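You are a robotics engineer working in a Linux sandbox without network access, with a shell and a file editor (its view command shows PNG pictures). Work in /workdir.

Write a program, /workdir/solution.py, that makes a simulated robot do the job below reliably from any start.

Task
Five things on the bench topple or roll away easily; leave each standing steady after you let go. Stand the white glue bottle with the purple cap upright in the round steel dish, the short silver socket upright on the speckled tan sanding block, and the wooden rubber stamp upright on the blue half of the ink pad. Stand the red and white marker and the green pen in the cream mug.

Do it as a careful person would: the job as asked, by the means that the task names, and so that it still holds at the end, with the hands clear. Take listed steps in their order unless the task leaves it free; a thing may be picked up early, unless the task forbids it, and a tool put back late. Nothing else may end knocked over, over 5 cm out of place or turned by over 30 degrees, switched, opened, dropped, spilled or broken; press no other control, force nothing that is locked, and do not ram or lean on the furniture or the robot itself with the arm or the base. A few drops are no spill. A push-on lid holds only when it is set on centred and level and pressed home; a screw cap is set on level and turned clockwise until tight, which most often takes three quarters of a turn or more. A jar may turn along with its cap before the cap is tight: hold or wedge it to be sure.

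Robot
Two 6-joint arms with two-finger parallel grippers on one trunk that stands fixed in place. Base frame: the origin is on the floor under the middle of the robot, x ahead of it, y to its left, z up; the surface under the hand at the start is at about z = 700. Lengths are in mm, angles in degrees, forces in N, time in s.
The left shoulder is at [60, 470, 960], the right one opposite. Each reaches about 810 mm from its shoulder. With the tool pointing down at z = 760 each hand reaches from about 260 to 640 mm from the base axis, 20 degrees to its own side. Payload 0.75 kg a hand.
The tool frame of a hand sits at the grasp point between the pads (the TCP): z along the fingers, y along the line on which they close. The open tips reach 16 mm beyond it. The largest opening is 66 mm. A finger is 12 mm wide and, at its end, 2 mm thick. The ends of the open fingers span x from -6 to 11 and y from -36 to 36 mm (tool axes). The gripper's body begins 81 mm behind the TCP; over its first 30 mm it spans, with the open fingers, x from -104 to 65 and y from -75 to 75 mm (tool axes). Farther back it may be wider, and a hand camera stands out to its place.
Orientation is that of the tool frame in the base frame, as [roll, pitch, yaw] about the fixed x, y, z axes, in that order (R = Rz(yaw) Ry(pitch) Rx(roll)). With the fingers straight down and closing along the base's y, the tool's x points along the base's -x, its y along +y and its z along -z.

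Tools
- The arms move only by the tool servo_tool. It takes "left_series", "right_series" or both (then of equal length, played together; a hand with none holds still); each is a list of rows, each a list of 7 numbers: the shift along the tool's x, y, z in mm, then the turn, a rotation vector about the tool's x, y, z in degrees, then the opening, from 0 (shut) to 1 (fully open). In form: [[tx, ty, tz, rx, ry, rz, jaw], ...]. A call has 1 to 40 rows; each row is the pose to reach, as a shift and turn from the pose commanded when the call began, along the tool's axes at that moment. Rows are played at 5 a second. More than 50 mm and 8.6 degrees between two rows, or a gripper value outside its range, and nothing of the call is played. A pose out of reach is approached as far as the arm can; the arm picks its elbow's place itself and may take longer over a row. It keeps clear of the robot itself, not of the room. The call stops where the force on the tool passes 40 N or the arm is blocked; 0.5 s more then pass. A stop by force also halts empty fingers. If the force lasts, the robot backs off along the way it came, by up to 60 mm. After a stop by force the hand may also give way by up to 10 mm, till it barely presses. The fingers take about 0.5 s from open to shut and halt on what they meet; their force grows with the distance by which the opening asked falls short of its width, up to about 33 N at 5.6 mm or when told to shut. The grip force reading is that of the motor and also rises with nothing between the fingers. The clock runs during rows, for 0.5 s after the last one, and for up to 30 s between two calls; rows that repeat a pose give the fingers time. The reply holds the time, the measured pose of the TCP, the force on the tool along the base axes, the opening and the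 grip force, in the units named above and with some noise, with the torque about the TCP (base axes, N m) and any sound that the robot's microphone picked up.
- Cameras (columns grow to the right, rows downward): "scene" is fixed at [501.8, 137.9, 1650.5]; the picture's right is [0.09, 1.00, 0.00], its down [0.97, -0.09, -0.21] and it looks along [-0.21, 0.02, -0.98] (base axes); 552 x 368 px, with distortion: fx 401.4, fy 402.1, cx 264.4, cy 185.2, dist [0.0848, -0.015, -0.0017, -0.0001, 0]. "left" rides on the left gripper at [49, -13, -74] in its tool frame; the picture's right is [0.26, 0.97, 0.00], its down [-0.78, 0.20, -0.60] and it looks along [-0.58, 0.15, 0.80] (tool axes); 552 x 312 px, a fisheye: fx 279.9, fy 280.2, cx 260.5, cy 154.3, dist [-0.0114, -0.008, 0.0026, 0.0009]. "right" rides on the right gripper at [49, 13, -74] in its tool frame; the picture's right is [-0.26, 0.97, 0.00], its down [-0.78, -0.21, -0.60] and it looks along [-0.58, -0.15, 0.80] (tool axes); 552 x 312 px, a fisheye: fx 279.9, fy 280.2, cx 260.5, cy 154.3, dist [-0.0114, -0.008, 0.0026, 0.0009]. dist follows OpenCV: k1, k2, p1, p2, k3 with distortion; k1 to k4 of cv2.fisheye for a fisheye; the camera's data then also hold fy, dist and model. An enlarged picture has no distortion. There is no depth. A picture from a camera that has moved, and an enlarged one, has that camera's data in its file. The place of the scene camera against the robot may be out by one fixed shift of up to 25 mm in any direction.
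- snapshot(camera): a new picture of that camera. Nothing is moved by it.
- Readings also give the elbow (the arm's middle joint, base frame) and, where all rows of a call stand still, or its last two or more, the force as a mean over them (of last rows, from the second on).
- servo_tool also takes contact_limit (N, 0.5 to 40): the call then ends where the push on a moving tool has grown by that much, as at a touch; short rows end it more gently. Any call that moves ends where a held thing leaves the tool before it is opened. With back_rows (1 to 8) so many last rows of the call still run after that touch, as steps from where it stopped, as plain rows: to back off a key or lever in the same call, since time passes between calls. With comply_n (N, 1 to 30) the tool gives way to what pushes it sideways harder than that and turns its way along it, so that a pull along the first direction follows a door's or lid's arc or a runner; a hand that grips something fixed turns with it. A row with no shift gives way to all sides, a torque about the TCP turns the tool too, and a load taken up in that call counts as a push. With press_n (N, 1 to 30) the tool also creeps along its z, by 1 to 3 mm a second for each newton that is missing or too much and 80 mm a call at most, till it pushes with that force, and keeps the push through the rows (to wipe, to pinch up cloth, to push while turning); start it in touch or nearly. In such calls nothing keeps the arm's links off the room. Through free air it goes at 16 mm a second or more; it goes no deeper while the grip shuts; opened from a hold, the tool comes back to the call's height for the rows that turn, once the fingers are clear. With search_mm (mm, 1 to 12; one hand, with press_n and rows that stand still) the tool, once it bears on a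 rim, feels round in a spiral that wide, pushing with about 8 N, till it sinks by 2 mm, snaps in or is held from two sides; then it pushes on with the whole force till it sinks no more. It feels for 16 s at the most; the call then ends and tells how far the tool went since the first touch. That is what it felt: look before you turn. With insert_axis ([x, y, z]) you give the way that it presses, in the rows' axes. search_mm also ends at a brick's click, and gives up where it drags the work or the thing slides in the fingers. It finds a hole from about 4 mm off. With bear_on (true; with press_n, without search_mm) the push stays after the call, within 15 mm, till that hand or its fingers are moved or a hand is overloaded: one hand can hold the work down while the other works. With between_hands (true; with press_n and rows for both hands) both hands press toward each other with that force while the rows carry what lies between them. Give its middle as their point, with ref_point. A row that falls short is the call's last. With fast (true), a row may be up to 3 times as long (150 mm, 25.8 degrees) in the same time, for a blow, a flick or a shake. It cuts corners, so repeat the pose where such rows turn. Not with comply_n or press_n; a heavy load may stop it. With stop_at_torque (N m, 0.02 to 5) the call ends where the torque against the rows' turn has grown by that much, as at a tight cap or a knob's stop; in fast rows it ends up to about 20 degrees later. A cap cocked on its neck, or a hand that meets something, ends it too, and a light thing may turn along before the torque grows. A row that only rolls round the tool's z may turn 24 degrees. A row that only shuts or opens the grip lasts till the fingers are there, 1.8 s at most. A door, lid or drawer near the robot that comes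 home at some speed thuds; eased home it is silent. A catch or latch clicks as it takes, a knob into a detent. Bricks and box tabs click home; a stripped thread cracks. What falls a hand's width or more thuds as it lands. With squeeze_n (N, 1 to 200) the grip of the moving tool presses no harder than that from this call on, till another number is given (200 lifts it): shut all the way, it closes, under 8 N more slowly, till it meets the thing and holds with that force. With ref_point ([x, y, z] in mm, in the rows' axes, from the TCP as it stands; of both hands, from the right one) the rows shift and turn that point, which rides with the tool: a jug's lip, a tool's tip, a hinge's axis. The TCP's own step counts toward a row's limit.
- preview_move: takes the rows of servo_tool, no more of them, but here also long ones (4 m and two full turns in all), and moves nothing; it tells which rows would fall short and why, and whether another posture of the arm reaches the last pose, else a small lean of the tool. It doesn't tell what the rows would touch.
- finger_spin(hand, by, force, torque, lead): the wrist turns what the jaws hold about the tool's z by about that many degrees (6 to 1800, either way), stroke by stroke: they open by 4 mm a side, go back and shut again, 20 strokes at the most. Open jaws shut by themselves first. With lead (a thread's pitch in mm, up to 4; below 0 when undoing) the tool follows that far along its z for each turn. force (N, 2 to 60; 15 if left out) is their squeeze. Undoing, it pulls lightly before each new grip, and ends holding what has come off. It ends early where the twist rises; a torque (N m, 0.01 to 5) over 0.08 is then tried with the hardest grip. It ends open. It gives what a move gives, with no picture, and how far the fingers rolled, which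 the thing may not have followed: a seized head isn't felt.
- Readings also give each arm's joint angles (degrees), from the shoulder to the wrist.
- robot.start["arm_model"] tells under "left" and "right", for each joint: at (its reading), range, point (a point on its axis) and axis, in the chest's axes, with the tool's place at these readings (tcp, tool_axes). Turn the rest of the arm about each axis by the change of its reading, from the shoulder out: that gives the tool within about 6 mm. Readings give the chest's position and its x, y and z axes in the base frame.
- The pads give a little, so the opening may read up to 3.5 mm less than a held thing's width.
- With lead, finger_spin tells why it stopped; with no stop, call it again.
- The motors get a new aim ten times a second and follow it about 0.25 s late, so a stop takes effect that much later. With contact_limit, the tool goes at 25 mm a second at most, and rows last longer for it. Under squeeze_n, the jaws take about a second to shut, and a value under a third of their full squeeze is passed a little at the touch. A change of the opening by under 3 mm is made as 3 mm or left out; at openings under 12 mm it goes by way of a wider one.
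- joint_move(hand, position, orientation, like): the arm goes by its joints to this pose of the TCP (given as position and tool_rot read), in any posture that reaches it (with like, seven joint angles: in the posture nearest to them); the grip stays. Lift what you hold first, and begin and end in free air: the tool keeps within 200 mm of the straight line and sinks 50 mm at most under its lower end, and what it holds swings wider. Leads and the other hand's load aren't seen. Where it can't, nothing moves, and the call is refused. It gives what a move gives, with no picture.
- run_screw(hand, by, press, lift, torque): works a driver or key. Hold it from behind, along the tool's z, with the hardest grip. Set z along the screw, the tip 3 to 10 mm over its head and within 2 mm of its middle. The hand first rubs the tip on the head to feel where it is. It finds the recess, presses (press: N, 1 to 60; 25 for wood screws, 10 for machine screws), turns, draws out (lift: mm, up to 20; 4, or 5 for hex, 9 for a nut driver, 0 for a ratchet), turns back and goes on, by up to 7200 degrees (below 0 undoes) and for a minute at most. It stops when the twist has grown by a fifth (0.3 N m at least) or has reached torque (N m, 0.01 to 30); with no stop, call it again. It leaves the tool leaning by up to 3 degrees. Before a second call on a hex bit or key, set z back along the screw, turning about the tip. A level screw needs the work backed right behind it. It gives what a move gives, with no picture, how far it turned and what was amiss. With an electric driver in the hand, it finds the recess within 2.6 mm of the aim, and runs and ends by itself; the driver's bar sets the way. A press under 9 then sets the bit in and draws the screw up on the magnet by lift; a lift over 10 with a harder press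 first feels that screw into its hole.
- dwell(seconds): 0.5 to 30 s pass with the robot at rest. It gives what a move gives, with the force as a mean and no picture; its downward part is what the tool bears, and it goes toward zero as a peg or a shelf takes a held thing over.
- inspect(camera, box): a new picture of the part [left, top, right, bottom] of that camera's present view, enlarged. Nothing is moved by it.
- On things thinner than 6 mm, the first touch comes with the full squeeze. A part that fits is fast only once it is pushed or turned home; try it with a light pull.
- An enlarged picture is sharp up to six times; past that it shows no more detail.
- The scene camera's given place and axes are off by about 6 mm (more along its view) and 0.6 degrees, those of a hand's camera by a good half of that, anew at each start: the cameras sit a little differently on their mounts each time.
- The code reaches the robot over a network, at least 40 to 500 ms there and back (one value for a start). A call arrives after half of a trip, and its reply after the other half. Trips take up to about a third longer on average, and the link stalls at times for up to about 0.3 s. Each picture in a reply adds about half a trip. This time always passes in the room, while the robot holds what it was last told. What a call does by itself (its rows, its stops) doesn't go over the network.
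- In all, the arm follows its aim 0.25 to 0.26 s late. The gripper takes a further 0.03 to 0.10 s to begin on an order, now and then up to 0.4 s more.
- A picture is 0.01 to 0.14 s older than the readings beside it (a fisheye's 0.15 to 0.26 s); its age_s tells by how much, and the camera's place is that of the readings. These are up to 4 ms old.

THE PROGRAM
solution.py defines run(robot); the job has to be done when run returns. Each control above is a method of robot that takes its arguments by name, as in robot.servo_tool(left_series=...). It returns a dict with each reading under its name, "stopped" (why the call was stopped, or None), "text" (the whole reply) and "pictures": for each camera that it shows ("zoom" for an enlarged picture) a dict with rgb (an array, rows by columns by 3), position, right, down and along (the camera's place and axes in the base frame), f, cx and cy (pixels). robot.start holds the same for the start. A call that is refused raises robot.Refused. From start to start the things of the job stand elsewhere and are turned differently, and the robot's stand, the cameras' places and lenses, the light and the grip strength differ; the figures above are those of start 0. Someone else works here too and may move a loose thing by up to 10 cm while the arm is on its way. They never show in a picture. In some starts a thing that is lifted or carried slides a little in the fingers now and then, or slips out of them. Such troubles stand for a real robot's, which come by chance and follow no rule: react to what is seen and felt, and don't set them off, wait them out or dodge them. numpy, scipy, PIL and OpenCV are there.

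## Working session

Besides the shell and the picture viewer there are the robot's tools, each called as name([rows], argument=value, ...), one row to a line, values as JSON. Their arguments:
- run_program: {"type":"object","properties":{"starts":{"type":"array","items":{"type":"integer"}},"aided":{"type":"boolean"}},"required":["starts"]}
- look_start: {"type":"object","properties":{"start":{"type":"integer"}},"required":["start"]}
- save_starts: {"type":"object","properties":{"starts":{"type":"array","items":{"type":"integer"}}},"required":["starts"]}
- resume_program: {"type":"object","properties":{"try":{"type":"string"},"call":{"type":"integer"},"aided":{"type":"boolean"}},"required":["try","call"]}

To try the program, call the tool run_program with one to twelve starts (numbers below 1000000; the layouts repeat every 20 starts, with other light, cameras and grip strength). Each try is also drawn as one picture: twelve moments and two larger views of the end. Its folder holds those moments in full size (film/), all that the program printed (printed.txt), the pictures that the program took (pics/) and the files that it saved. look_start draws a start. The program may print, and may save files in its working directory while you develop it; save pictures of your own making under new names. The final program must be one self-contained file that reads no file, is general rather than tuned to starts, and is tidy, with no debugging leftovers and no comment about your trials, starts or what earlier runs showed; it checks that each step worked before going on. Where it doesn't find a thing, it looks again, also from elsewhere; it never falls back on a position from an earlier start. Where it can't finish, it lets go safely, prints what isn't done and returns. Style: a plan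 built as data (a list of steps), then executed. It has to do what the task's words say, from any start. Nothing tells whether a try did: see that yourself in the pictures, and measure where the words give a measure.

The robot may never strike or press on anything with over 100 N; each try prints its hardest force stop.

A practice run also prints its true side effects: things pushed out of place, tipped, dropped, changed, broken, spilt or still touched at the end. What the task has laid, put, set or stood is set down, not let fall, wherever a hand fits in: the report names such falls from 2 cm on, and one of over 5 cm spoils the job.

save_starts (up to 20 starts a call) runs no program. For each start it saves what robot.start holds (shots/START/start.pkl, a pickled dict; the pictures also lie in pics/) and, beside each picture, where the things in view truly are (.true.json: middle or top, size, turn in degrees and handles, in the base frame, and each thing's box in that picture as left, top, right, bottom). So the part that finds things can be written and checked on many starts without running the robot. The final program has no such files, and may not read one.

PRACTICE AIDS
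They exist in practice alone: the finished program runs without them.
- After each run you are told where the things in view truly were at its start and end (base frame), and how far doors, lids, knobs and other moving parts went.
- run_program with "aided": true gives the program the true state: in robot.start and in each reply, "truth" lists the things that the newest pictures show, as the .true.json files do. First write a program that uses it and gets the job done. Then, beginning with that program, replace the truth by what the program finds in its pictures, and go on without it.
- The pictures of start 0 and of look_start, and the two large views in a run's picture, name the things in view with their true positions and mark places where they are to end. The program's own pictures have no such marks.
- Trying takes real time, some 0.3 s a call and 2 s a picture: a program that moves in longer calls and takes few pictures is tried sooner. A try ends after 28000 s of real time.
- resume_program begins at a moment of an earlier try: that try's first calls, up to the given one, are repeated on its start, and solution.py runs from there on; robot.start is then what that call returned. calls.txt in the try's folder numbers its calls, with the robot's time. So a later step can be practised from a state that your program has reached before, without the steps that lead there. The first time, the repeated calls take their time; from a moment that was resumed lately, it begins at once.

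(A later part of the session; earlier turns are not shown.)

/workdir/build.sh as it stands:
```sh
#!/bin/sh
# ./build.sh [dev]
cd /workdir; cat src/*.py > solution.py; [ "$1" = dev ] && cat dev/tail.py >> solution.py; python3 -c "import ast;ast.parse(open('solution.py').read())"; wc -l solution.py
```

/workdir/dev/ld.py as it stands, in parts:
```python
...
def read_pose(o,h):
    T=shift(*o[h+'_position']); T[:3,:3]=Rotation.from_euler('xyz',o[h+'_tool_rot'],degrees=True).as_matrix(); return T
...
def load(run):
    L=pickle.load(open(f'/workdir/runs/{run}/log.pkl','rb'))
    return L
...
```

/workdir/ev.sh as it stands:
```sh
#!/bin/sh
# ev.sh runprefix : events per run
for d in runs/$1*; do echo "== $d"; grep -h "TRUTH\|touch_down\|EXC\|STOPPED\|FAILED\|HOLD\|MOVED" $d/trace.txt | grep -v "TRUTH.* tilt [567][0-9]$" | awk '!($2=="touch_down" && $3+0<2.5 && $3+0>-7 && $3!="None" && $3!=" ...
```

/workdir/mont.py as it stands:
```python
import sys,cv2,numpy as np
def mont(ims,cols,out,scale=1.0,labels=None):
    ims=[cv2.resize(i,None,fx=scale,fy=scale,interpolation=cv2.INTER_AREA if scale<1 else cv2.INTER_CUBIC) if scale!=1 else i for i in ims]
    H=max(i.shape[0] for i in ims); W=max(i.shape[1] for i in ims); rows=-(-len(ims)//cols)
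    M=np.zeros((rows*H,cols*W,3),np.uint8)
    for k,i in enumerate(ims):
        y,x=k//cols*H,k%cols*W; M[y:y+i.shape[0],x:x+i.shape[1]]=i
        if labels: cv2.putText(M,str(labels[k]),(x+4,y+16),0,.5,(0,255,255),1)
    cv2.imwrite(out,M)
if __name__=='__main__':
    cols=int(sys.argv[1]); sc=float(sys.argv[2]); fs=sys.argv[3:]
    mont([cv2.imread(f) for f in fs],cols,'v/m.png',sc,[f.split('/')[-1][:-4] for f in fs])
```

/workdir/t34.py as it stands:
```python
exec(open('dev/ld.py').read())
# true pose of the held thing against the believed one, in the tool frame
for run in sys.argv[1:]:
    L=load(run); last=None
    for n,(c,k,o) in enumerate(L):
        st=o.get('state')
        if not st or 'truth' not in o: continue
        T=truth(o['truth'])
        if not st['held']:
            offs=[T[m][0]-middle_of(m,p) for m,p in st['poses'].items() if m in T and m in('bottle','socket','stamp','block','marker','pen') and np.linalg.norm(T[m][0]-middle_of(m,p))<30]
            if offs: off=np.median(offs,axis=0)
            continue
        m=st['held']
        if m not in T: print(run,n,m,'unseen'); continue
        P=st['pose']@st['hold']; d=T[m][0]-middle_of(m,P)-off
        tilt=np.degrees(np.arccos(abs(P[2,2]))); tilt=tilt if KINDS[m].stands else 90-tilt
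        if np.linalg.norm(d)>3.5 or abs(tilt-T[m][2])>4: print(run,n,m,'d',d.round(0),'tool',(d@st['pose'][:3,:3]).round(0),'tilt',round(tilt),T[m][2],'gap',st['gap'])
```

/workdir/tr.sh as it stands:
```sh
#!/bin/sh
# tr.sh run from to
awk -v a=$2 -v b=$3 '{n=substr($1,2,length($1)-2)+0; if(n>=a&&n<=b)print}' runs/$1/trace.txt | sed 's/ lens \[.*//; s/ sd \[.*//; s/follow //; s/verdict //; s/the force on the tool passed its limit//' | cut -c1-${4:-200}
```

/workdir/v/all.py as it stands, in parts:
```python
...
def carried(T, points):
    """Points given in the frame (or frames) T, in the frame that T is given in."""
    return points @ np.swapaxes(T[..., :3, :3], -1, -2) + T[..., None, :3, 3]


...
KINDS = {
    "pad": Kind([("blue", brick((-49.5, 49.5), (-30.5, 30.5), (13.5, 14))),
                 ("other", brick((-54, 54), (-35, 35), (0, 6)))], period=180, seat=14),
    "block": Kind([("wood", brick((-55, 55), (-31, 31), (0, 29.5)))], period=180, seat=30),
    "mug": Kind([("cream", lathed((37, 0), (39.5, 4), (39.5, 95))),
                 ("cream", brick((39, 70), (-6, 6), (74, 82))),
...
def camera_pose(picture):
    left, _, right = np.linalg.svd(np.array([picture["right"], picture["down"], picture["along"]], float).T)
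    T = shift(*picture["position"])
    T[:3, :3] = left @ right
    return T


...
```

View /workdir/v/m.png

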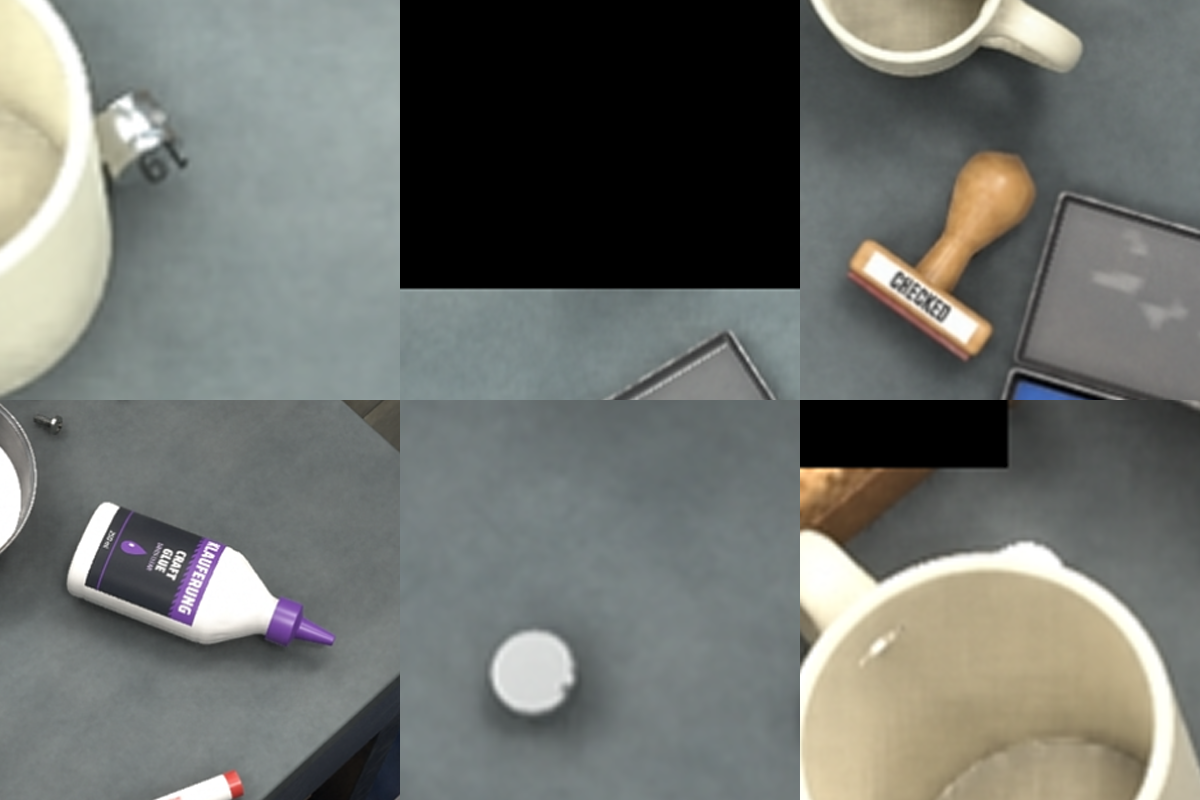

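```bash
cd /workdir && cp -r src v/src_010 && ./build.sh dev && tail -3 solution.py | cut -c1-100
```

```text
1686 solution.py
    try: _run(_Rec(robot))
    finally:
        print('calls',_ST['n'],'time',_ST['last']['time'],'real',round(_tm.time()-t)); open('trace.t
```

run_program(starts=[20,35,36,37,38,39,41,42,43,44], aided=true)

```text
start 20: the program ran to its end; ended at 545 s after 294 calls; force stops 0; side effects: none; picture: runs/011_start20/film.png
truly, at the start (base frame, mm): glue bottle middle [369.0, -38.0, 787.0], turned -178.0 degrees; screw dish top [550.0, 10.0, 714.0], turned -90.0 degrees; 19 mm socket middle [386.0, 184.0, 714.0], turned 153.0 degrees; sanding block middle [600.0, 150.0, 715.0], turned -90.0 degrees; rubber stamp middle [604.0, 279.0, 739.0], turned -121.0 degrees; ink pad top [392.0, 383.0, 714.0], turned -120.0 degrees; marker pen middle [309.0, 90.0, 709.0], turned -107.0 degrees; mug middle [488.0, 170.0, 747.0], turned 0.0 degrees; pen middle [288.0, 251.0, 705.0], turned 99.0 degrees; spray bottle trigger middle [544.0, -216.0, 925.0], turned to -0.0 degrees (shut 0.0, open 20.0); ink pad middle [423.0, 365.0, 708.0], turned -120.0 degrees; steel parts dish middle [550.0, 10.0, 721.0], turned -90.0 degrees; spray bottle middle [580.0, -210.0, 835.0], turned 10.0 degrees; spare plate screw middle [528.0, -154.0, 704.0], turned 170.0 degrees
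truly, at the end (base frame, mm): glue bottle middle [553.0, 9.0, 801.0], turned -177.0 degrees; 19 mm socket middle [601.0, 147.0, 744.0], turned -83.0 degrees; sanding block middle [600.0, 150.0, 715.0], turned -90.0 degrees; rubber stamp middle [392.0, 382.0, 753.0], turned -121.0 degrees; ink pad top [392.0, 383.0, 714.0], turned -120.0 degrees; marker pen middle [476.0, 183.0, 771.0], turned -129.0 degrees; mug middle [488.0, 170.0, 747.0], turned 0.0 degrees; pen middle [483.0, 169.0, 767.0], turned -128.0 degrees
truly, parts that move: spray bottle trigger turns from 0 (shut) to 20 (open) degrees: -0 at the start, -0 to -0 on the way, -0 at the end; parts drawer slides from 0 (shut) to 330 (open) mm: 0 at the start, 0 to 0 on the way, 0 at the end; spare castor wheel turns from 0 (shut) to 360 (open) degrees: -0 at the start, -0 to -0 on the way, -0 at the end; tool drawer slides from 0 (shut) to 330 (open) mm: 0 at the start, 0 to 0 on the way, 0 at the end
socket to block: the socket isn't where it was
done: all five things stand in their places
calls 294 time 544.1 real 867

start 35: the program ran to its end; ended at 522 s after 278 calls; force stops 0; side effects: none; picture: runs/011_start35/film.png
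truly, at the start (base frame, mm): glue bottle middle [279.0, -335.0, 787.0], turned 1.0 degrees; screw dish top [500.0, -240.0, 714.0], turned -90.0 degrees; 19 mm socket middle [388.0, -256.0, 714.0], turned -87.0 degrees; sanding block middle [550.0, -100.0, 715.0], turned -90.0 degrees; rubber stamp middle [547.0, 28.0, 739.0], turned 64.0 degrees; ink pad top [474.0, 175.0, 714.0], turned 118.0 degrees; marker pen middle [268.0, -150.0, 709.0], turned 138.0 degrees; mug middle [378.0, -7.0, 747.0], turned 105.0 degrees; pen middle [248.0, -3.0, 705.0], turned 54.0 degrees; spray bottle middle [530.0, -460.0, 835.0], turned 10.0 degrees; steel parts dish middle [500.0, -240.0, 721.0], turned -90.0 degrees; spare plate screw middle [493.0, -342.0, 704.0], turned -70.0 degrees; ink pad middle [442.0, 158.0, 708.0], turned 118.0 degrees; spare plate screw middle [478.0, -404.0, 704.0], turned 170.0 degrees; spare castor wheel middle [612.0, -395.0, 724.0], turned to -0.0 degrees (shut 0.0, open 360.0); spare castor middle [624.0, -384.0, 724.0], turned -60.0 degrees
truly, at the end (base frame, mm): glue bottle middle [504.0, -238.0, 801.0], turned -7.0 degrees; screw dish top [500.0, -240.0, 714.0], turned -90.0 degrees; 19 mm socket middle [548.0, -99.0, 744.0], turned -16.0 degrees; sanding block middle [550.0, -100.0, 715.0], turned -90.0 degrees; rubber stamp middle [475.0, 175.0, 753.0], turned 118.0 degrees; ink pad top [474.0, 175.0, 714.0], turned 118.0 degrees; marker pen middle [371.0, -10.0, 773.0], turned -51.0 degrees; mug middle [378.0, -7.0, 747.0], turned 105.0 degrees; pen middle [381.0, -35.0, 766.0], turned -136.0 degrees
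truly, parts that move: spare castor wheel turns from 0 (shut) to 360 (open) degrees: -0 at the start, -0 to -0 on the way, -0 at the end; parts drawer slides from 0 (shut) to 330 (open) mm: 0 at the start, 0 to 0 on the way, 0 at the end; spray bottle trigger turns from 0 (shut) to 20 (open) degrees: -0 at the start, -0 to -0 on the way, -0 at the end; tool drawer slides from 0 (shut) to 330 (open) mm: 0 at the start, 0 to 0 on the way, 0 at the end; lever keeper screw turns from 0 (shut) to 1080 (open) degrees: 0 at the start, 0 to 0 on the way, 0 at the end
done: all five things stand in their places
calls 278 time 520.7 real 837

start 36: the program ran to its end; ended at 558 s after 298 calls; force stops 0; side effects: none; picture: runs/011_start36/film.png
truly, at the start (base frame, mm): glue bottle middle [323.0, -65.0, 787.0], turned 107.0 degrees; screw dish top [550.0, 10.0, 714.0], turned -90.0 degrees; 19 mm socket middle [399.0, 135.0, 714.0], turned -86.0 degrees; sanding block middle [600.0, 150.0, 715.0], turned -90.0 degrees; rubber stamp middle [607.0, 281.0, 739.0], turned -125.0 degrees; ink pad top [393.0, 367.0, 714.0], turned -126.0 degrees; marker pen middle [293.0, 58.0, 709.0], turned 69.0 degrees; mug middle [488.0, 170.0, 747.0], turned 0.0 degrees; pen middle [279.0, 319.0, 705.0], turned -84.0 degrees; spray bottle trigger middle [544.0, -216.0, 925.0], turned to -0.0 degrees (shut 0.0, open 20.0); ink pad middle [422.0, 346.0, 708.0], turned -126.0 degrees; spray bottle middle [580.0, -210.0, 835.0], turned 10.0 degrees; steel parts dish middle [550.0, 10.0, 721.0], turned -90.0 degrees
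truly, at the end (base frame, mm): glue bottle middle [550.0, 8.0, 801.0], turned 141.0 degrees; screw dish top [550.0, 10.0, 714.0], turned -90.0 degrees; 19 mm socket middle [603.0, 148.0, 744.0], turned -113.0 degrees; sanding block middle [600.0, 150.0, 715.0], turned -90.0 degrees; rubber stamp middle [391.0, 368.0, 753.0], turned -126.0 degrees; ink pad top [393.0, 367.0, 714.0], turned -126.0 degrees; marker pen middle [469.0, 155.0, 772.0], turned -106.0 degrees; mug middle [488.0, 170.0, 747.0], turned 0.0 degrees; pen middle [453.0, 163.0, 768.0], turned -99.0 degrees
truly, parts that move: spray bottle trigger turns from 0 (shut) to 20 (open) degrees: -0 at the start, -0 to -0 on the way, -0 at the end; parts drawer slides from 0 (shut) to 330 (open) mm: 0 at the start, 0 to 0 on the way, 0 at the end; tool drawer slides from 0 (shut) to 330 (open) mm: 0 at the start, 0 to 0 on the way, 0 at the end; spare castor wheel turns from 0 (shut) to 360 (open) degrees: -0 at the start, -0 to -0 on the way, -0 at the end
marker to mug: the marker isn't where it was
done: all five things stand in their places
calls 298 time 556.6 real 828

start 37: the program ran to its end; ended at 585 s after 257 calls; force stops 0; side effects: none; picture: runs/011_start37/film.png
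truly, at the start (base frame, mm): glue bottle middle [231.0, -384.0, 787.0], turned -1.0 degrees; screw dish top [500.0, -340.0, 714.0], turned -90.0 degrees; 19 mm socket middle [489.0, -181.0, 714.0], turned -155.0 degrees; sanding block middle [550.0, -200.0, 715.0], turned -90.0 degrees; rubber stamp middle [569.0, -83.0, 739.0], turned -34.0 degrees; ink pad top [445.0, 57.0, 714.0], turned -15.0 degrees; marker pen middle [233.0, -278.0, 709.0], turned -60.0 degrees; mug middle [385.0, -159.0, 747.0], turned -17.0 degrees; pen middle [255.0, -37.0, 705.0], turned 111.0 degrees; ink pad middle [454.0, 92.0, 708.0], turned -15.0 degrees; spray bottle middle [530.0, -560.0, 835.0], turned 10.0 degrees; steel parts dish middle [500.0, -340.0, 721.0], turned -90.0 degrees; spare plate screw middle [493.0, -442.0, 704.0], turned -70.0 degrees; spare plate screw middle [478.0, -504.0, 704.0], turned 170.0 degrees; spare plate screw middle [524.0, -458.0, 704.0], turned 40.0 degrees; spare castor wheel middle [612.0, -495.0, 724.0], turned to -0.0 degrees (shut 0.0, open 360.0)
truly, at the end (base frame, mm): glue bottle middle [508.0, -338.0, 801.0], turned -136.0 degrees; screw dish top [500.0, -340.0, 714.0], turned -90.0 degrees; 19 mm socket middle [551.0, -201.0, 744.0], turned 56.0 degrees; sanding block middle [550.0, -200.0, 715.0], turned -90.0 degrees; rubber stamp middle [444.0, 58.0, 753.0], turned -15.0 degrees; ink pad top [445.0, 57.0, 714.0], turned -15.0 degrees; marker pen middle [353.0, -152.0, 772.0], turned 180.0 degrees; mug middle [385.0, -159.0, 747.0], turned -17.0 degrees; pen middle [378.0, -147.0, 766.0], turned -99.0 degrees
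truly, parts that move: spare castor wheel turns from 0 (shut) to 360 (open) degrees: -0 at the start, -0 to -0 on the way, -0 at the end; worn castor wheel turns from 0 (shut) to 360 (open) degrees: -0 at the start, -0 to -0 on the way, -0 at the end; parts drawer slides from 0 (shut) to 330 (open) mm: 0 at the start, 0 to 0 on the way, 0 at the end; spray bottle trigger turns from 0 (shut) to 20 (open) degrees: -0 at the start, -0 to -0 on the way, -0 at the end; tool drawer slides from 0 (shut) to 330 (open) mm: 0 at the start, 0 to 0 on the way, 0 at the end
done: all five things stand in their places
calls 257 time 582.3 real 867

start 38: the program ran to its end; ended at 580 s after 283 calls; force stops 0; side effects: none; picture: runs/011_start38/film.png
truly, at the start (base frame, mm): glue bottle middle [340.0, -342.0, 787.0], turned 131.0 degrees; screw dish top [500.0, -240.0, 714.0], turned -90.0 degrees; 19 mm socket middle [372.0, -168.0, 714.0], turned -9.0 degrees; sanding block middle [550.0, -100.0, 715.0], turned -90.0 degrees; rubber stamp middle [482.0, -18.0, 739.0], turned 74.0 degrees; ink pad top [287.0, 182.0, 714.0], turned -103.0 degrees; marker pen middle [245.0, -203.0, 709.0], turned -142.0 degrees; mug middle [375.0, -75.0, 747.0], turned 100.0 degrees; pen middle [267.0, -74.0, 705.0], turned -118.0 degrees; ink pad middle [322.0, 174.0, 708.0], turned -103.0 degrees; spray bottle middle [530.0, -460.0, 835.0], turned 10.0 degrees; steel parts dish middle [500.0, -240.0, 721.0], turned -90.0 degrees; spare plate screw middle [493.0, -342.0, 704.0], turned -70.0 degrees; spare plate screw middle [478.0, -404.0, 704.0], turned 170.0 degrees; spare plate screw middle [524.0, -358.0, 704.0], turned 40.0 degrees
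truly, at the end (base frame, mm): glue bottle middle [505.0, -238.0, 801.0], turned 130.0 degrees; screw dish top [500.0, -240.0, 714.0], turned -90.0 degrees; 19 mm socket middle [553.0, -99.0, 744.0], turned -90.0 degrees; sanding block middle [550.0, -100.0, 715.0], turned -90.0 degrees; rubber stamp middle [283.0, 183.0, 753.0], turned -97.0 degrees; ink pad top [287.0, 182.0, 714.0], turned -103.0 degrees; marker pen middle [380.0, -77.0, 772.0], turned -105.0 degrees; mug middle [375.0, -75.0, 747.0], turned 100.0 degrees; pen middle [394.0, -87.0, 767.0], turned 77.0 degrees
truly, parts that move: spare castor wheel turns from 0 (shut) to 360 (open) degrees: -0 at the start, -0 to -0 on the way, -0 at the end; spray bottle trigger turns from 0 (shut) to 20 (open) degrees: -0 at the start, -0 to -0 on the way, -0 at the end; parts drawer slides from 0 (shut) to 330 (open) mm: 0 at the start, 0 to 0 on the way, 0 at the end; tool drawer slides from 0 (shut) to 330 (open) mm: 0 at the start, 0 to 0 on the way, 0 at the end
done: all five things stand in their places
calls 283 time 576.1 real 896

start 39: the program ran to its end; ended at 610 s after 270 calls; force stops 0; side effects: none; picture: runs/011_start39/film.png
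truly, at the start (base frame, mm): glue bottle middle [288.0, -280.0, 787.0], turned -22.0 degrees; screw dish top [550.0, -190.0, 714.0], turned -90.0 degrees; 19 mm socket middle [399.0, -90.0, 714.0], turned -57.0 degrees; sanding block middle [546.0, -27.0, 715.0], turned -114.0 degrees; rubber stamp middle [578.0, 101.0, 739.0], turned -79.0 degrees; ink pad top [389.0, 215.0, 714.0], turned -58.0 degrees; marker pen middle [376.0, -162.0, 709.0], turned -4.0 degrees; mug middle [409.0, 67.0, 747.0], turned 123.0 degrees; pen middle [260.0, 102.0, 705.0], turned 85.0 degrees; spray bottle trigger middle [544.0, -416.0, 925.0], turned to -0.0 degrees (shut 0.0, open 20.0); ink pad middle [420.0, 234.0, 708.0], turned -58.0 degrees; steel parts dish middle [550.0, -190.0, 721.0], turned -90.0 degrees; spare plate screw middle [544.0, -292.0, 704.0], turned -70.0 degrees; spare plate screw middle [528.0, -354.0, 704.0], turned 170.0 degrees; spare plate screw middle [574.0, -308.0, 704.0], turned 40.0 degrees; parts drawer middle [417.0, -120.0, 591.0], slid to 0.0 (shut 0.0, open 330.0)
truly, at the end (base frame, mm): glue bottle middle [555.0, -187.0, 801.0], turned -37.0 degrees; screw dish top [550.0, -190.0, 714.0], turned -90.0 degrees; 19 mm socket middle [547.0, -29.0, 744.0], turned -18.0 degrees; sanding block middle [546.0, -27.0, 715.0], turned -114.0 degrees; rubber stamp middle [389.0, 214.0, 753.0], turned -61.0 degrees; ink pad top [389.0, 215.0, 714.0], turned -58.0 degrees; marker pen middle [418.0, 67.0, 771.0], turned -89.0 degrees; mug middle [409.0, 67.0, 747.0], turned 123.0 degrees; pen middle [427.0, 40.0, 767.0], turned 1.0 degrees
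truly, parts that move: spray bottle trigger turns from 0 (shut) to 20 (open) degrees: -0 at the start, -0 to -0 on the way, -0 at the end; parts drawer slides from 0 (shut) to 330 (open) mm: 0 at the start, 0 to 0 on the way, 0 at the end; spare castor wheel turns from 0 (shut) to 360 (open) degrees: -0 at the start, -0 to -0 on the way, -0 at the end; tool drawer slides from 0 (shut) to 330 (open) mm: 0 at the start, 0 to 0 on the way, 0 at the end
done: all five things stand in their places
calls 270 time 604.7 real 900

start 41: the program ran to its end; ended at 528 s after 265 calls; force stops 0; side effects: none; picture: runs/011_start41/film.png
truly, at the start (base frame, mm): glue bottle middle [311.0, -70.0, 787.0], turned -16.0 degrees; screw dish top [550.0, 10.0, 714.0], turned -90.0 degrees; 19 mm socket middle [425.0, 84.0, 714.0], turned 132.0 degrees; sanding block middle [600.0, 150.0, 715.0], turned -90.0 degrees; rubber stamp middle [574.0, 282.0, 739.0], turned 23.0 degrees; ink pad top [467.0, 419.0, 714.0], turned -86.0 degrees; marker pen middle [309.0, 42.0, 709.0], turned 82.0 degrees; mug middle [470.0, 191.0, 747.0], turned 168.0 degrees; pen middle [294.0, 270.0, 705.0], turned -72.0 degrees; spray bottle trigger middle [544.0, -216.0, 925.0], turned to -0.0 degrees (shut 0.0, open 20.0); steel parts dish middle [550.0, 10.0, 721.0], turned -90.0 degrees; spray bottle middle [580.0, -210.0, 835.0], turned 10.0 degrees; spare plate screw middle [544.0, -92.0, 704.0], turned -70.0 degrees; spare plate screw middle [528.0, -154.0, 704.0], turned 170.0 degrees; spare plate screw middle [574.0, -108.0, 704.0], turned 40.0 degrees; ink pad middle [503.0, 421.0, 708.0], turned -86.0 degrees
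truly, at the end (base frame, mm): glue bottle middle [552.0, 10.0, 801.0], turned 46.0 degrees; 19 mm socket middle [599.0, 151.0, 744.0], turned 87.0 degrees; sanding block middle [600.0, 150.0, 715.0], turned -90.0 degrees; rubber stamp middle [470.0, 419.0, 753.0], turned 94.0 degrees; ink pad top [467.0, 419.0, 714.0], turned -86.0 degrees; marker pen middle [502.0, 193.0, 772.0], turned 35.0 degrees; mug middle [470.0, 191.0, 747.0], turned 168.0 degrees; pen middle [492.0, 211.0, 772.0], turned 16.0 degrees
truly, parts that move: spray bottle trigger turns from 0 (shut) to 20 (open) degrees: -0 at the start, -0 to -0 on the way, -0 at the end; spare castor wheel turns from 0 (shut) to 360 (open) degrees: -0 at the start, -0 to -0 on the way, -0 at the end; parts drawer slides from 0 (shut) to 330 (open) mm: 0 at the start, 0 to 0 on the way, 0 at the end; tool drawer slides from 0 (shut) to 330 (open) mm: 0 at the start, 0 to 0 on the way, 0 at the end; worn castor wheel turns from 0 (shut) to 360 (open) degrees: -0 at the start, -0 to -0 on the way, -0 at the end
done: all five things stand in their places
calls 265 time 527.4 real 844

start 42: the program ran to its end; ended at 646 s after 268 calls; force stops 0; side effects: none; picture: runs/011_start42/film.png
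truly, at the start (base frame, mm): glue bottle middle [355.0, -84.0, 787.0], turned -157.0 degrees; screw dish top [500.0, -40.0, 714.0], turned -90.0 degrees; 19 mm socket middle [321.0, 33.0, 714.0], turned 127.0 degrees; sanding block middle [550.0, 100.0, 715.0], turned -90.0 degrees; rubber stamp middle [572.0, 227.0, 739.0], turned 44.0 degrees; ink pad top [459.0, 226.0, 714.0], turned 23.0 degrees; marker pen middle [279.0, 131.0, 709.0], turned -158.0 degrees; mug middle [438.0, 120.0, 747.0], turned 0.0 degrees; pen middle [279.0, 308.0, 705.0], turned 5.0 degrees; spray bottle trigger middle [494.0, -266.0, 925.0], turned to -0.0 degrees (shut 0.0, open 20.0); steel parts dish middle [500.0, -40.0, 721.0], turned -90.0 degrees; spare plate screw middle [494.0, -142.0, 704.0], turned -70.0 degrees; spray bottle middle [530.0, -260.0, 835.0], turned 10.0 degrees; spare plate screw middle [478.0, -204.0, 704.0], turned 170.0 degrees; spare plate screw middle [524.0, -158.0, 704.0], turned 40.0 degrees; ink pad middle [445.0, 259.0, 708.0], turned 23.0 degrees
truly, at the end (base frame, mm): glue bottle middle [505.0, -35.0, 801.0], turned 164.0 degrees; screw dish top [500.0, -40.0, 714.0], turned -90.0 degrees; 19 mm socket middle [552.0, 97.0, 744.0], turned 151.0 degrees; sanding block middle [550.0, 100.0, 715.0], turned -90.0 degrees; rubber stamp middle [460.0, 224.0, 753.0], turned 25.0 degrees; ink pad top [459.0, 226.0, 714.0], turned 23.0 degrees; marker pen middle [428.0, 134.0, 772.0], turned -134.0 degrees; mug middle [438.0, 120.0, 747.0], turned 0.0 degrees; pen middle [431.0, 115.0, 767.0], turned 19.0 degrees
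truly, parts that move: spray bottle trigger turns from 0 (shut) to 20 (open) degrees: -0 at the start, -0 to -0 on the way, -0 at the end; spare castor wheel turns from 0 (shut) to 360 (open) degrees: -0 at the start, -0 to -0 on the way, -0 at the end; parts drawer slides from 0 (shut) to 330 (open) mm: 0 at the start, 0 to 0 on the way, 0 at the end; tool drawer slides from 0 (shut) to 330 (open) mm: 0 at the start, 0 to 0 on the way, 0 at the end
done: all five things stand in their places
calls 268 time 640.1 real 989

start 43: the program ran to its end; ended at 515 s after 297 calls; force stops 0; side effects: none; picture: runs/011_start43/film.png
truly, at the start (base frame, mm): glue bottle middle [362.0, -281.0, 787.0], turned -5.0 degrees; screw dish top [500.0, -240.0, 714.0], turned -90.0 degrees; 19 mm socket middle [390.0, -154.0, 714.0], turned -157.0 degrees; sanding block middle [550.0, -100.0, 715.0], turned -90.0 degrees; rubber stamp middle [484.0, 79.0, 739.0], turned -127.0 degrees; ink pad top [329.0, 167.0, 714.0], turned -89.0 degrees; marker pen middle [265.0, -130.0, 709.0], turned 2.0 degrees; mug middle [437.0, -67.0, 747.0], turned -162.0 degrees; pen middle [328.0, 55.0, 705.0], turned 10.0 degrees; ink pad middle [365.0, 168.0, 708.0], turned -89.0 degrees; steel parts dish middle [500.0, -240.0, 721.0], turned -90.0 degrees; spare plate screw middle [493.0, -342.0, 704.0], turned -70.0 degrees; spray bottle middle [530.0, -460.0, 835.0], turned 10.0 degrees; spare plate screw middle [478.0, -404.0, 704.0], turned 170.0 degrees; spare plate screw middle [524.0, -358.0, 704.0], turned 40.0 degrees; spare castor middle [624.0, -384.0, 724.0], turned -60.0 degrees
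truly, at the end (base frame, mm): glue bottle middle [502.0, -239.0, 801.0], turned -8.0 degrees; screw dish top [500.0, -240.0, 714.0], turned -90.0 degrees; 19 mm socket middle [548.0, -114.0, 744.0], turned 129.0 degrees; sanding block middle [550.0, -100.0, 715.0], turned -90.0 degrees; rubber stamp middle [330.0, 166.0, 753.0], turned -90.0 degrees; ink pad top [329.0, 167.0, 714.0], turned -88.0 degrees; marker pen middle [465.0, -73.0, 771.0], turned -23.0 degrees; mug middle [437.0, -67.0, 747.0], turned -162.0 degrees; pen middle [467.0, -57.0, 767.0], turned -29.0 degrees
truly, parts that move: spare castor wheel turns from 0 (shut) to 360 (open) degrees: -0 at the start, -0 to -0 on the way, -0 at the end; spray bottle trigger turns from 0 (shut) to 20 (open) degrees: -0 at the start, -0 to -0 on the way, -0 at the end; parts drawer slides from 0 (shut) to 330 (open) mm: 0 at the start, 0 to 0 on the way, 0 at the end; tool drawer slides from 0 (shut) to 330 (open) mm: 0 at the start, 0 to 0 on the way, 0 at the end
done: all five things stand in their places
calls 297 time 512.2 real 816

start 44: the program ran to its end; ended at 561 s after 297 calls; force stops 0; side effects: none; picture: runs/011_start44/film.png
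truly, at the start (base frame, mm): glue bottle middle [253.0, -164.0, 787.0], turned -32.0 degrees; screw dish top [500.0, -40.0, 714.0], turned -90.0 degrees; 19 mm socket middle [324.0, 150.0, 714.0], turned 97.0 degrees; sanding block middle [550.0, 100.0, 715.0], turned -90.0 degrees; rubber stamp middle [583.0, 231.0, 739.0], turned -138.0 degrees; ink pad top [316.0, 350.0, 714.0], turned -88.0 degrees; marker pen middle [278.0, -34.0, 709.0], turned 98.0 degrees; mug middle [438.0, 120.0, 747.0], turned 0.0 degrees; pen middle [362.0, 224.0, 705.0], turned -16.0 degrees; spray bottle middle [530.0, -260.0, 835.0], turned 10.0 degrees; steel parts dish middle [500.0, -40.0, 721.0], turned -90.0 degrees; spare plate screw middle [494.0, -142.0, 704.0], turned -70.0 degrees; spare plate screw middle [478.0, -204.0, 704.0], turned 170.0 degrees; spare plate screw middle [524.0, -158.0, 704.0], turned 40.0 degrees; worn castor middle [691.0, 376.0, 1229.0], turned -90.0 degrees; worn castor wheel middle [691.0, 373.0, 1245.0], turned to -0.0 degrees (shut 0.0, open 360.0)
truly, at the end (base frame, mm): glue bottle middle [501.0, -37.0, 801.0], turned 47.0 degrees; screw dish top [500.0, -40.0, 714.0], turned -90.0 degrees; 19 mm socket middle [551.0, 98.0, 744.0], turned 68.0 degrees; sanding block middle [550.0, 100.0, 715.0], turned -90.0 degrees; rubber stamp middle [318.0, 349.0, 753.0], turned -87.0 degrees; ink pad top [316.0, 350.0, 714.0], turned -88.0 degrees; marker pen middle [432.0, 129.0, 771.0], turned 33.0 degrees; mug middle [438.0, 120.0, 747.0], turned 0.0 degrees; pen middle [444.0, 116.0, 774.0], turned -139.0 degrees
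truly, parts that move: worn castor wheel turns from 0 (shut) to 360 (open) degrees: -0 at the start, -0 to -0 on the way, -0 at the end; spare castor wheel turns from 0 (shut) to 360 (open) degrees: -0 at the start, -0 to -0 on the way, -0 at the end; parts drawer slides from 0 (shut) to 330 (open) mm: 0 at the start, 0 to 0 on the way, 0 at the end; spray bottle trigger turns from 0 (shut) to 20 (open) degrees: -0 at the start, -0 to -0 on the way, -0 at the end; raised staple slides from 0 (shut) to 4 (open) mm: 0 at the start, 0 to 0 on the way, 0 at the end; tool drawer slides from 0 (shut) to 330 (open) mm: 0 at the start, 0 to 0 on the way, 0 at the end
pen to mug: the pen isn't where it was
done: all five things stand in their places
calls 297 time 559.6 real 900
```

```bash
cd /workdir && ./ev.sh 011 && python3 t34.py $(ls runs | grep 011) | head -40
```

```text
== runs/011_start20
[71] TRUTH 19 mm socket [386 184 714] -> [328 222 714] tilt 0;[96] look FAILED;[224] touch_down None;

== runs/011_start35
[168] look FAILED;[200] touch_down None;

== runs/011_start36
[167] TRUTH marker pen [293 58 709] -> [332 -12 710] tilt 108;[224] touch_down None;[225] TRUTH marker pen [466 163 775] -> [462 158 772] tilt 96;[249] look FAILED;[284] touch_down None;[285] TRUTH marker pen [462 158 772] -> [469 155 772] tilt 102;

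== runs/011_start37
[71] look FAILED;[245] touch_down None;

== runs/011_start38
[73] look FAILED;[96] touch_down 5.9;[192] HOLD marker [-0.5 3.5 -2.7] [-0.0 6.0 0.0];[268] touch_down None;

== runs/011_start39
[46] TRUTH glue bottle [553 -188 806] -> [555 -187 801] tilt 0;[198] touch_down None;[223] look FAILED;

== runs/011_start41
[74] look FAILED;[197] touch_down None;[253] touch_down None;

== runs/011_start42
[47] TRUTH glue bottle [504 -35 806] -> [505 -35 801] tilt 0;[196] touch_down None;[254] touch_down None;

== runs/011_start43
[203] touch_down None;[281] touch_down None;

== runs/011_start44
[204] touch_down None;[222] TRUTH pen [362 224 705] -> [413 204 705] tilt 0;

011_start20 257 pen d [-1.  0. -0.] tool [-0.  1.  0.] tilt 0 6 gap 10.0
011_start35 242 pen d [-2.  1. -3.] tool [-3.  2.  1.] tilt 84 84 gap 7.8
011_start36 202 marker d [0. 3. 1.] tool [ 2. -1. -2.] tilt 0 108 gap 16.7
011_start36 208 marker d [2. 0. 2.] tool [ 1. -1. -3.] tilt 72 95 gap 16.7
011_start36 211 marker d [1. 1. 2.] tool [ 1. -0. -3.] tilt 72 95 gap 16.7
011_start36 213 marker d [1. 1. 3.] tool [ 1. -0. -3.] tilt 72 95 gap 16.7
011_start38 83 socket d [ 1. -2. -6.] tool [ 2. -2.  5.] tilt 0 1 gap 22.0
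011_start38 86 socket d [ 1. -1. -6.] tool [ 2. -2.  5.] tilt 0 1 gap 22.0
011_start41 31 bottle d [-3.  2. -1.] tool [ 3.  1. -2.] tilt 0 0 gap 29.0
011_start41 35 bottle d [-3.  3. -0.] tool [ 3.  1. -2.] tilt 0 0 gap 29.0
011_start41 38 bottle d [-3.  2. -1.] tool [ 3. -0. -2.] tilt 0 0 gap 29.0
011_start41 229 pen d [-0. -2.  1.] tool [ 2.  1. -1.] tilt 0 5 gap 8.6
011_start42 180 marker d [-1.  2.  3.] tool [ 3. -2. -1.] tilt 72 72 gap 15.4
011_start42 183 marker d [-1.  2.  3.] tool [ 3. -2. -1.] tilt 72 72 gap 15.4
011_start42 185 marker d [-1.  2.  3.] tool [ 3. -2. -1.] tilt 72 72 gap 15.4
011_start43 27 bottle d [-3.  1.  0.] tool [ 2.  3. -0.] tilt 0 0 gap 29.0
011_start43 31 bottle d [-4.  0. -1.] tool [4. 2. 0.] tilt 0 0 gap 29.0
011_start43 34 bottle d [-4. -0. -1.] tool [4. 1. 1.] tilt 0 0 gap 29.0
011_start43 36 bottle d [-4. -0. -0.] tool [ 3.  1. -0.] tilt 0 0 gap 29.0
011_start44 26 bottle d [-2.  3.  0.] tool [ 3.  1. -2.] tilt 0 1 gap 28.8
011_start44 256 pen d [ 1. -0.  1.] tool [-1.  0. -1.] tilt 0 6 gap 10.2
```

```bash
cd /workdir
cat > t41.py <<'E'
exec(open('dev/ld.py').read())
# highest foot of the carried thing, by the readings at the ends of calls
for run in sys.argv[1:]:
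    L=load(run); st=None; H={}
    for n,(c,k,o) in enumerate(L):
        if o.get('state'): st=o['state']; off=st['pose']@np.linalg.inv(camera_pose(o['pictures']['zoom']))
        if st and st['held'] and c=='servo_tool' and o[st['side']+'_finger_gap']<KINDS[st['held']].width+2:
            z=carried(read_pose(o,st['side'])@st['hold'],KINDS[st['held']].cloud)[:,2].min()-700
            H[st['held']]=max(H.get(st['held'],0),round(z))
    print(run,H)
E
python3 t41.py $(ls runs | grep 011); grep -n "slipped" runs/009*/trace.txt runs/008*/trace.txt runs/007*/trace.txt | head
```

```text
011_start20 {'bottle': 75, 'socket': 164, 'stamp': 79, 'marker': 185, 'pen': 191}
011_start35 {'bottle': 75, 'socket': 167, 'stamp': 79, 'marker': 155, 'pen': 154}
011_start36 {'bottle': 97, 'socket': 166, 'stamp': 77, 'marker': 149, 'pen': 148}
011_start37 {'bottle': 164, 'socket': 79, 'stamp': 312, 'marker': 165, 'pen': 185}
011_start38 {'bottle': 104, 'socket': 169, 'stamp': 109, 'marker': 160, 'pen': 226}
011_start39 {'bottle': 75, 'socket': 99, 'stamp': 52, 'marker': 190, 'pen': 153}
011_start41 {'bottle': 132, 'socket': 115, 'stamp': 47, 'marker': 178, 'pen': 221}
011_start42 {'bottle': 70, 'socket': 117, 'stamp': 313, 'marker': 165, 'pen': 164}
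011_start43 {'bottle': 72, 'socket': 127, 'stamp': 50, 'marker': 215, 'pen': 163}
011_start44 {'bottle': 102, 'socket': 164, 'stamp': 312, 'marker': 179, 'pen': 178}
runs/009_start10/trace.txt:236:[192] follow EXC Setback('the marker slipped out of the fingers')
```

```bash
cd /workdir && cat t19.py; cat runs/010_start19/calls.txt | sed -n '88,110p' | cut -c1-100; cat runs/010_start15/calls.txt | sed -n '92,110p' | cut -c1-100; cat runs/010_start16/calls.txt | sed -n '27,42p' | cut -c1-100
```

```text
exec(open('dev/ld.py').read())
import json
def layout(i):
    ts=[]
    for c in ['scene','left','right']: ts+=json.load(open(f'shots/{i}/pics/000_{c}.true.json'))['things']
    T=truth(ts); P={}
    if 'dish' not in T: T['dish']=(np.array([665,113,714.]),0,0)
    for n,(c,y,_) in T.items():
        P[n]=shift(c[0],c[1],700)@(turn(z=y+90*(1 if n=='marker' else -1))@KINDS[n].rests[0] if not KINDS[n].stands else turn(z=y))
    return P
def desc(arm,T):
    q=arm.joints_for(T); z=T[:3,2]; return f"t{np.degrees(np.arccos(-z[2]))*(1 if T[2,0]<=0 else -1):.0f} m{joint_room(q):.0f}"
if __name__=='__main__':
  for i in map(int,sys.argv[1:]) if sys.argv[1:] else range(20):
    class R: start=pickle.load(open(f'shots/{i}/start.pkl','rb'))
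    arms=[Arm(R,h) for h in ('left','right')]; B=Bench(R,arms); B.poses=layout(i); B.room[130:500,300:1200]=99; o=[]; t=time.time()
    for name,where in PLAN:
      for rep in range(2):
        try: m,w=plan_move(B,name,where)
        except Setback as e: o.append(f'{name} FAIL'); break
        a=m.arm; g=B.poses[name]@np.linalg.inv(m.hold); p=m.goal@np.linalg.inv(m.hold); r=''
        try:
            a.reading=a.rest; a.held=None; a.opening=m.opening; route(a,B.obstacles(a),g@shift(z=-APPROACH))
            a.reading=shift(z=14)@g; a.held=name; a.hold=m.hold; B.poses.pop(name); a.opening=0; legs=route(a,B.obstacles(a),shift(z=hover_height(w))@p)
            r=f" h{max(carried(forward(a.shoulder,l)[0]@m.hold,KINDS[name].cloud)[...,2].min(1).max() for l in legs)-700:.0f}"
            a.held=None; B.poses[name]=m.goal; a.opening=release_gap(name); a.reading=p@shift(z=-APPROACH); route(a,B.obstacles(a),a.rest)
        except Setback as e: r=' NOROUTE'+str(a.held)
        a.held=None
        B.poses[name]=m.goal
        if w=='mug': d=m.goal[:3,2]*np.sign(m.goal[2,2]); B.poses[name]=max(leanings(name,B.poses['mug']),key=lambda p:p[:3,2]@m.goal[:3,2])
        o.append(f"{name[:3]} {a.side[0]} {m.cost:.1f} {desc(a,g)}>{desc(a,p)}{r}{'' if w else ' RELAY'}")
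        if w: break
    print(i,' | '.join(o),round(time.time()-t))
88 172.1 s servo_tool
89 172.2 s inspect
90 175.4 s servo_tool
91 176.8 s servo_tool
92 181.0 s servo_tool
93 181.1 s inspect
94 181.6 s inspect
95 184.7 s servo_tool
96 191.9 s servo_tool
97 194.1 s servo_tool
98 202.5 s servo_tool
99 203.3 s joint_move
100 203.4 s inspect
101 203.6 s inspect
102 203.7 s inspect
103 203.8 s inspect
104 203.9 s inspect
105 204.0 s inspect
106 204.2 s inspect
107 204.3 s inspect
92 165.4 s inspect
93 168.3 s servo_tool
94 173.1 s servo_tool
95 175.4 s servo_tool
96 184.2 s servo_tool
97 186.9 s servo_tool
98 188.9 s servo_tool
99 189.7 s joint_move
100 189.8 s inspect
101 189.8 s inspect
102 189.9 s inspect
103 190.0 s inspect
104 190.1 s inspect
105 190.2 s inspect
106 190.3 s inspect
107 190.4 s inspect
27 54.3 s inspect
28 56.9 s servo_tool
29 63.5 s servo_tool
30 66.6 s servo_tool
31 75.3 s servo_tool
32 79.7 s servo_tool
33 80.6 s joint_move
34 80.7 s inspect
35 80.8 s inspect
36 81.0 s inspect
37 81.1 s inspect
38 81.2 s inspect
39 81.4 s inspect
40 81.5 s inspect
41 81.7 s inspect
42 87.5 s servo_tool
```

```bash
cd /workdir && for r in 011_start42 011_start44 011_start37; do n=$(grep "plan_move stamp" runs/$r/trace.txt | head -1 | sed 's/^\[\([0-9]*\)\].*/\1/'); ./tr.sh $r $n $((n+32)) 150 | grep "plan_move\| p28\| p40"; done; grep -h "plan_move\|slipped\|set_fingers\|p28\|p12 touch" runs/009_start10/trace.txt | awk '{n=substr($1,2,length($1)-2)+0; if(n>=186&&n<=194)print}' | cut -c1-150; python3 - <<'E'
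import pickle
L=pickle.load(open('/workdir/runs/009_start10/log.pkl','rb'))
for n in (190,191,192): print(n,L[n][0],len(L[n][1].get('left_series',L[n][1].get('right_series',[]))),L[n][2].get('text','')[:420].replace('\n',' | '))
E
```

```text
[110] plan_move stamp->pad left cost 0.2 tilt 14>14 q [-25 49 72 -2 46 6] [-30 33 102 -10 34 28]
[112] l p40 at [558 246 852] miss [-1.2 -0.6 0.3] dq [-0.12 -0.20 0.31 0.05 -0.14 0.18] h [1 1 -1 -1 -1 1] gap 55.0 F [-18 8 2]
[126] l p28 at [580 231 809] miss [0.0 -0.8 0.2] dq [0.01 0.11 -0.26 -0.30 0.26 0.51] h [-1 -1 -1 -1 1 1] gap 28.2 F [-0 -0 -10]
[127] l p28 at [468 231 816] miss [1.4 0.7 1.7] dq [0.08 -0.20 0.01 0.26 -0.15 -0.45] h [-1 -1 1 -1 -1 1] gap 28.2 F [16 -8 -7]
[114] plan_move stamp->pad left cost 0.5 tilt 14>14 q [-24 50 70 0 46 -11] [-32 13 140 29 25 -95]
[116] l p40 at [560 239 850] miss [-1.4 -0.9 -1.5] dq [-0.13 0.04 0.22 -0.03 -0.11 -0.08] h [1 1 -1 0 -1 -1] gap 54.4 F [-12 6 3]
[130] l p28 at [586 237 838] miss [-1.0 1.1 0.9] dq [0.03 -0.35 0.47 0.09 -0.11 0.07] h [1 -1 -1 -1 1 1] gap 27.5 F [4 -2 -9]
[132] l p28 at [318 355 813] miss [0.4 -1.1 0.4] dq [-0.27 0.03 -0.14 0.24 0.14 -0.15] h [-1 -1 1 1 -1 -1] gap 27.5 F [11 -5 -9]
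[103] plan_move stamp->pad right cost 1.6 tilt 34>34 q [38 53 69 -12 25 14] [54 54 64 -5 28 5]
[105] r p40 at [526 -106 839] miss [-2.1 0.1 -0.7] dq [0.20 -0.10 0.25 -0.34 0.14 0.24] h [-1 1 -1 -1 -1 1] gap 55.0 F [-13 -10 4]
[119] r p28 at [578 -81 808] miss [0.4 -2.2 -1.9] dq [-0.23 0.09 0.12 0.37 0.01 -0.41] h [-1 -1 1 1 1 -1] gap 27.8 F [4 3 -3]
[121] r p28 at [447 61 814] miss [-0.1 0.7 -0.5] dq [0.00 0.10 -0.06 0.23 -0.17 -0.03] h [1 1 -1 1 1 -1] gap 27.8 F [-2 -3 5]
[187] set_fingers 9 -> 18.5
[188] set_fingers 0.0 -> 18.5
[189] follow r p12 touch at [323 -261 732] miss [-0.2 0.5 -0.5] dq [0.04 0.11 -0.02 0.16 -0.04 -0.01] h [0 -1 1 -1 1 1] gap 18.5 F [9 4 -12]
[192] follow EXC Setback('the marker slipped out of the fingers')
[193] set_fingers 20.0 -> 19.9
190 inspect 0 1.13 times; it has an f, cx and cy of its own
191 inspect 0 2.80 times; it has an f, cx and cy of its own
192 servo_tool 6 time: 410.6 | left_position: [45.0, 280.1, 1078.1] | left_tool_rot: [179.9, -0.6, 85.2] | left_ft_force: [-0.8, -0.4, 0.6] | left_mean force: [-0.47, -0.61, 0.65] | left_ft_torque: [-0.13, -0.02, 0.0] | left_finger_gap: 66.1 | left_grip_force: 0.0 | left_joint angles: [94.6, -31.5, 0.0, 115.6, -0.1, 96.5, -0.2] | left_elbow: [67.9, 575.9, 1247.0] | right_position: [314.9, -276.1, 762.9] | right_tool_rot: [-179.8, 30.2, -34.2] | right_ft_for
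```

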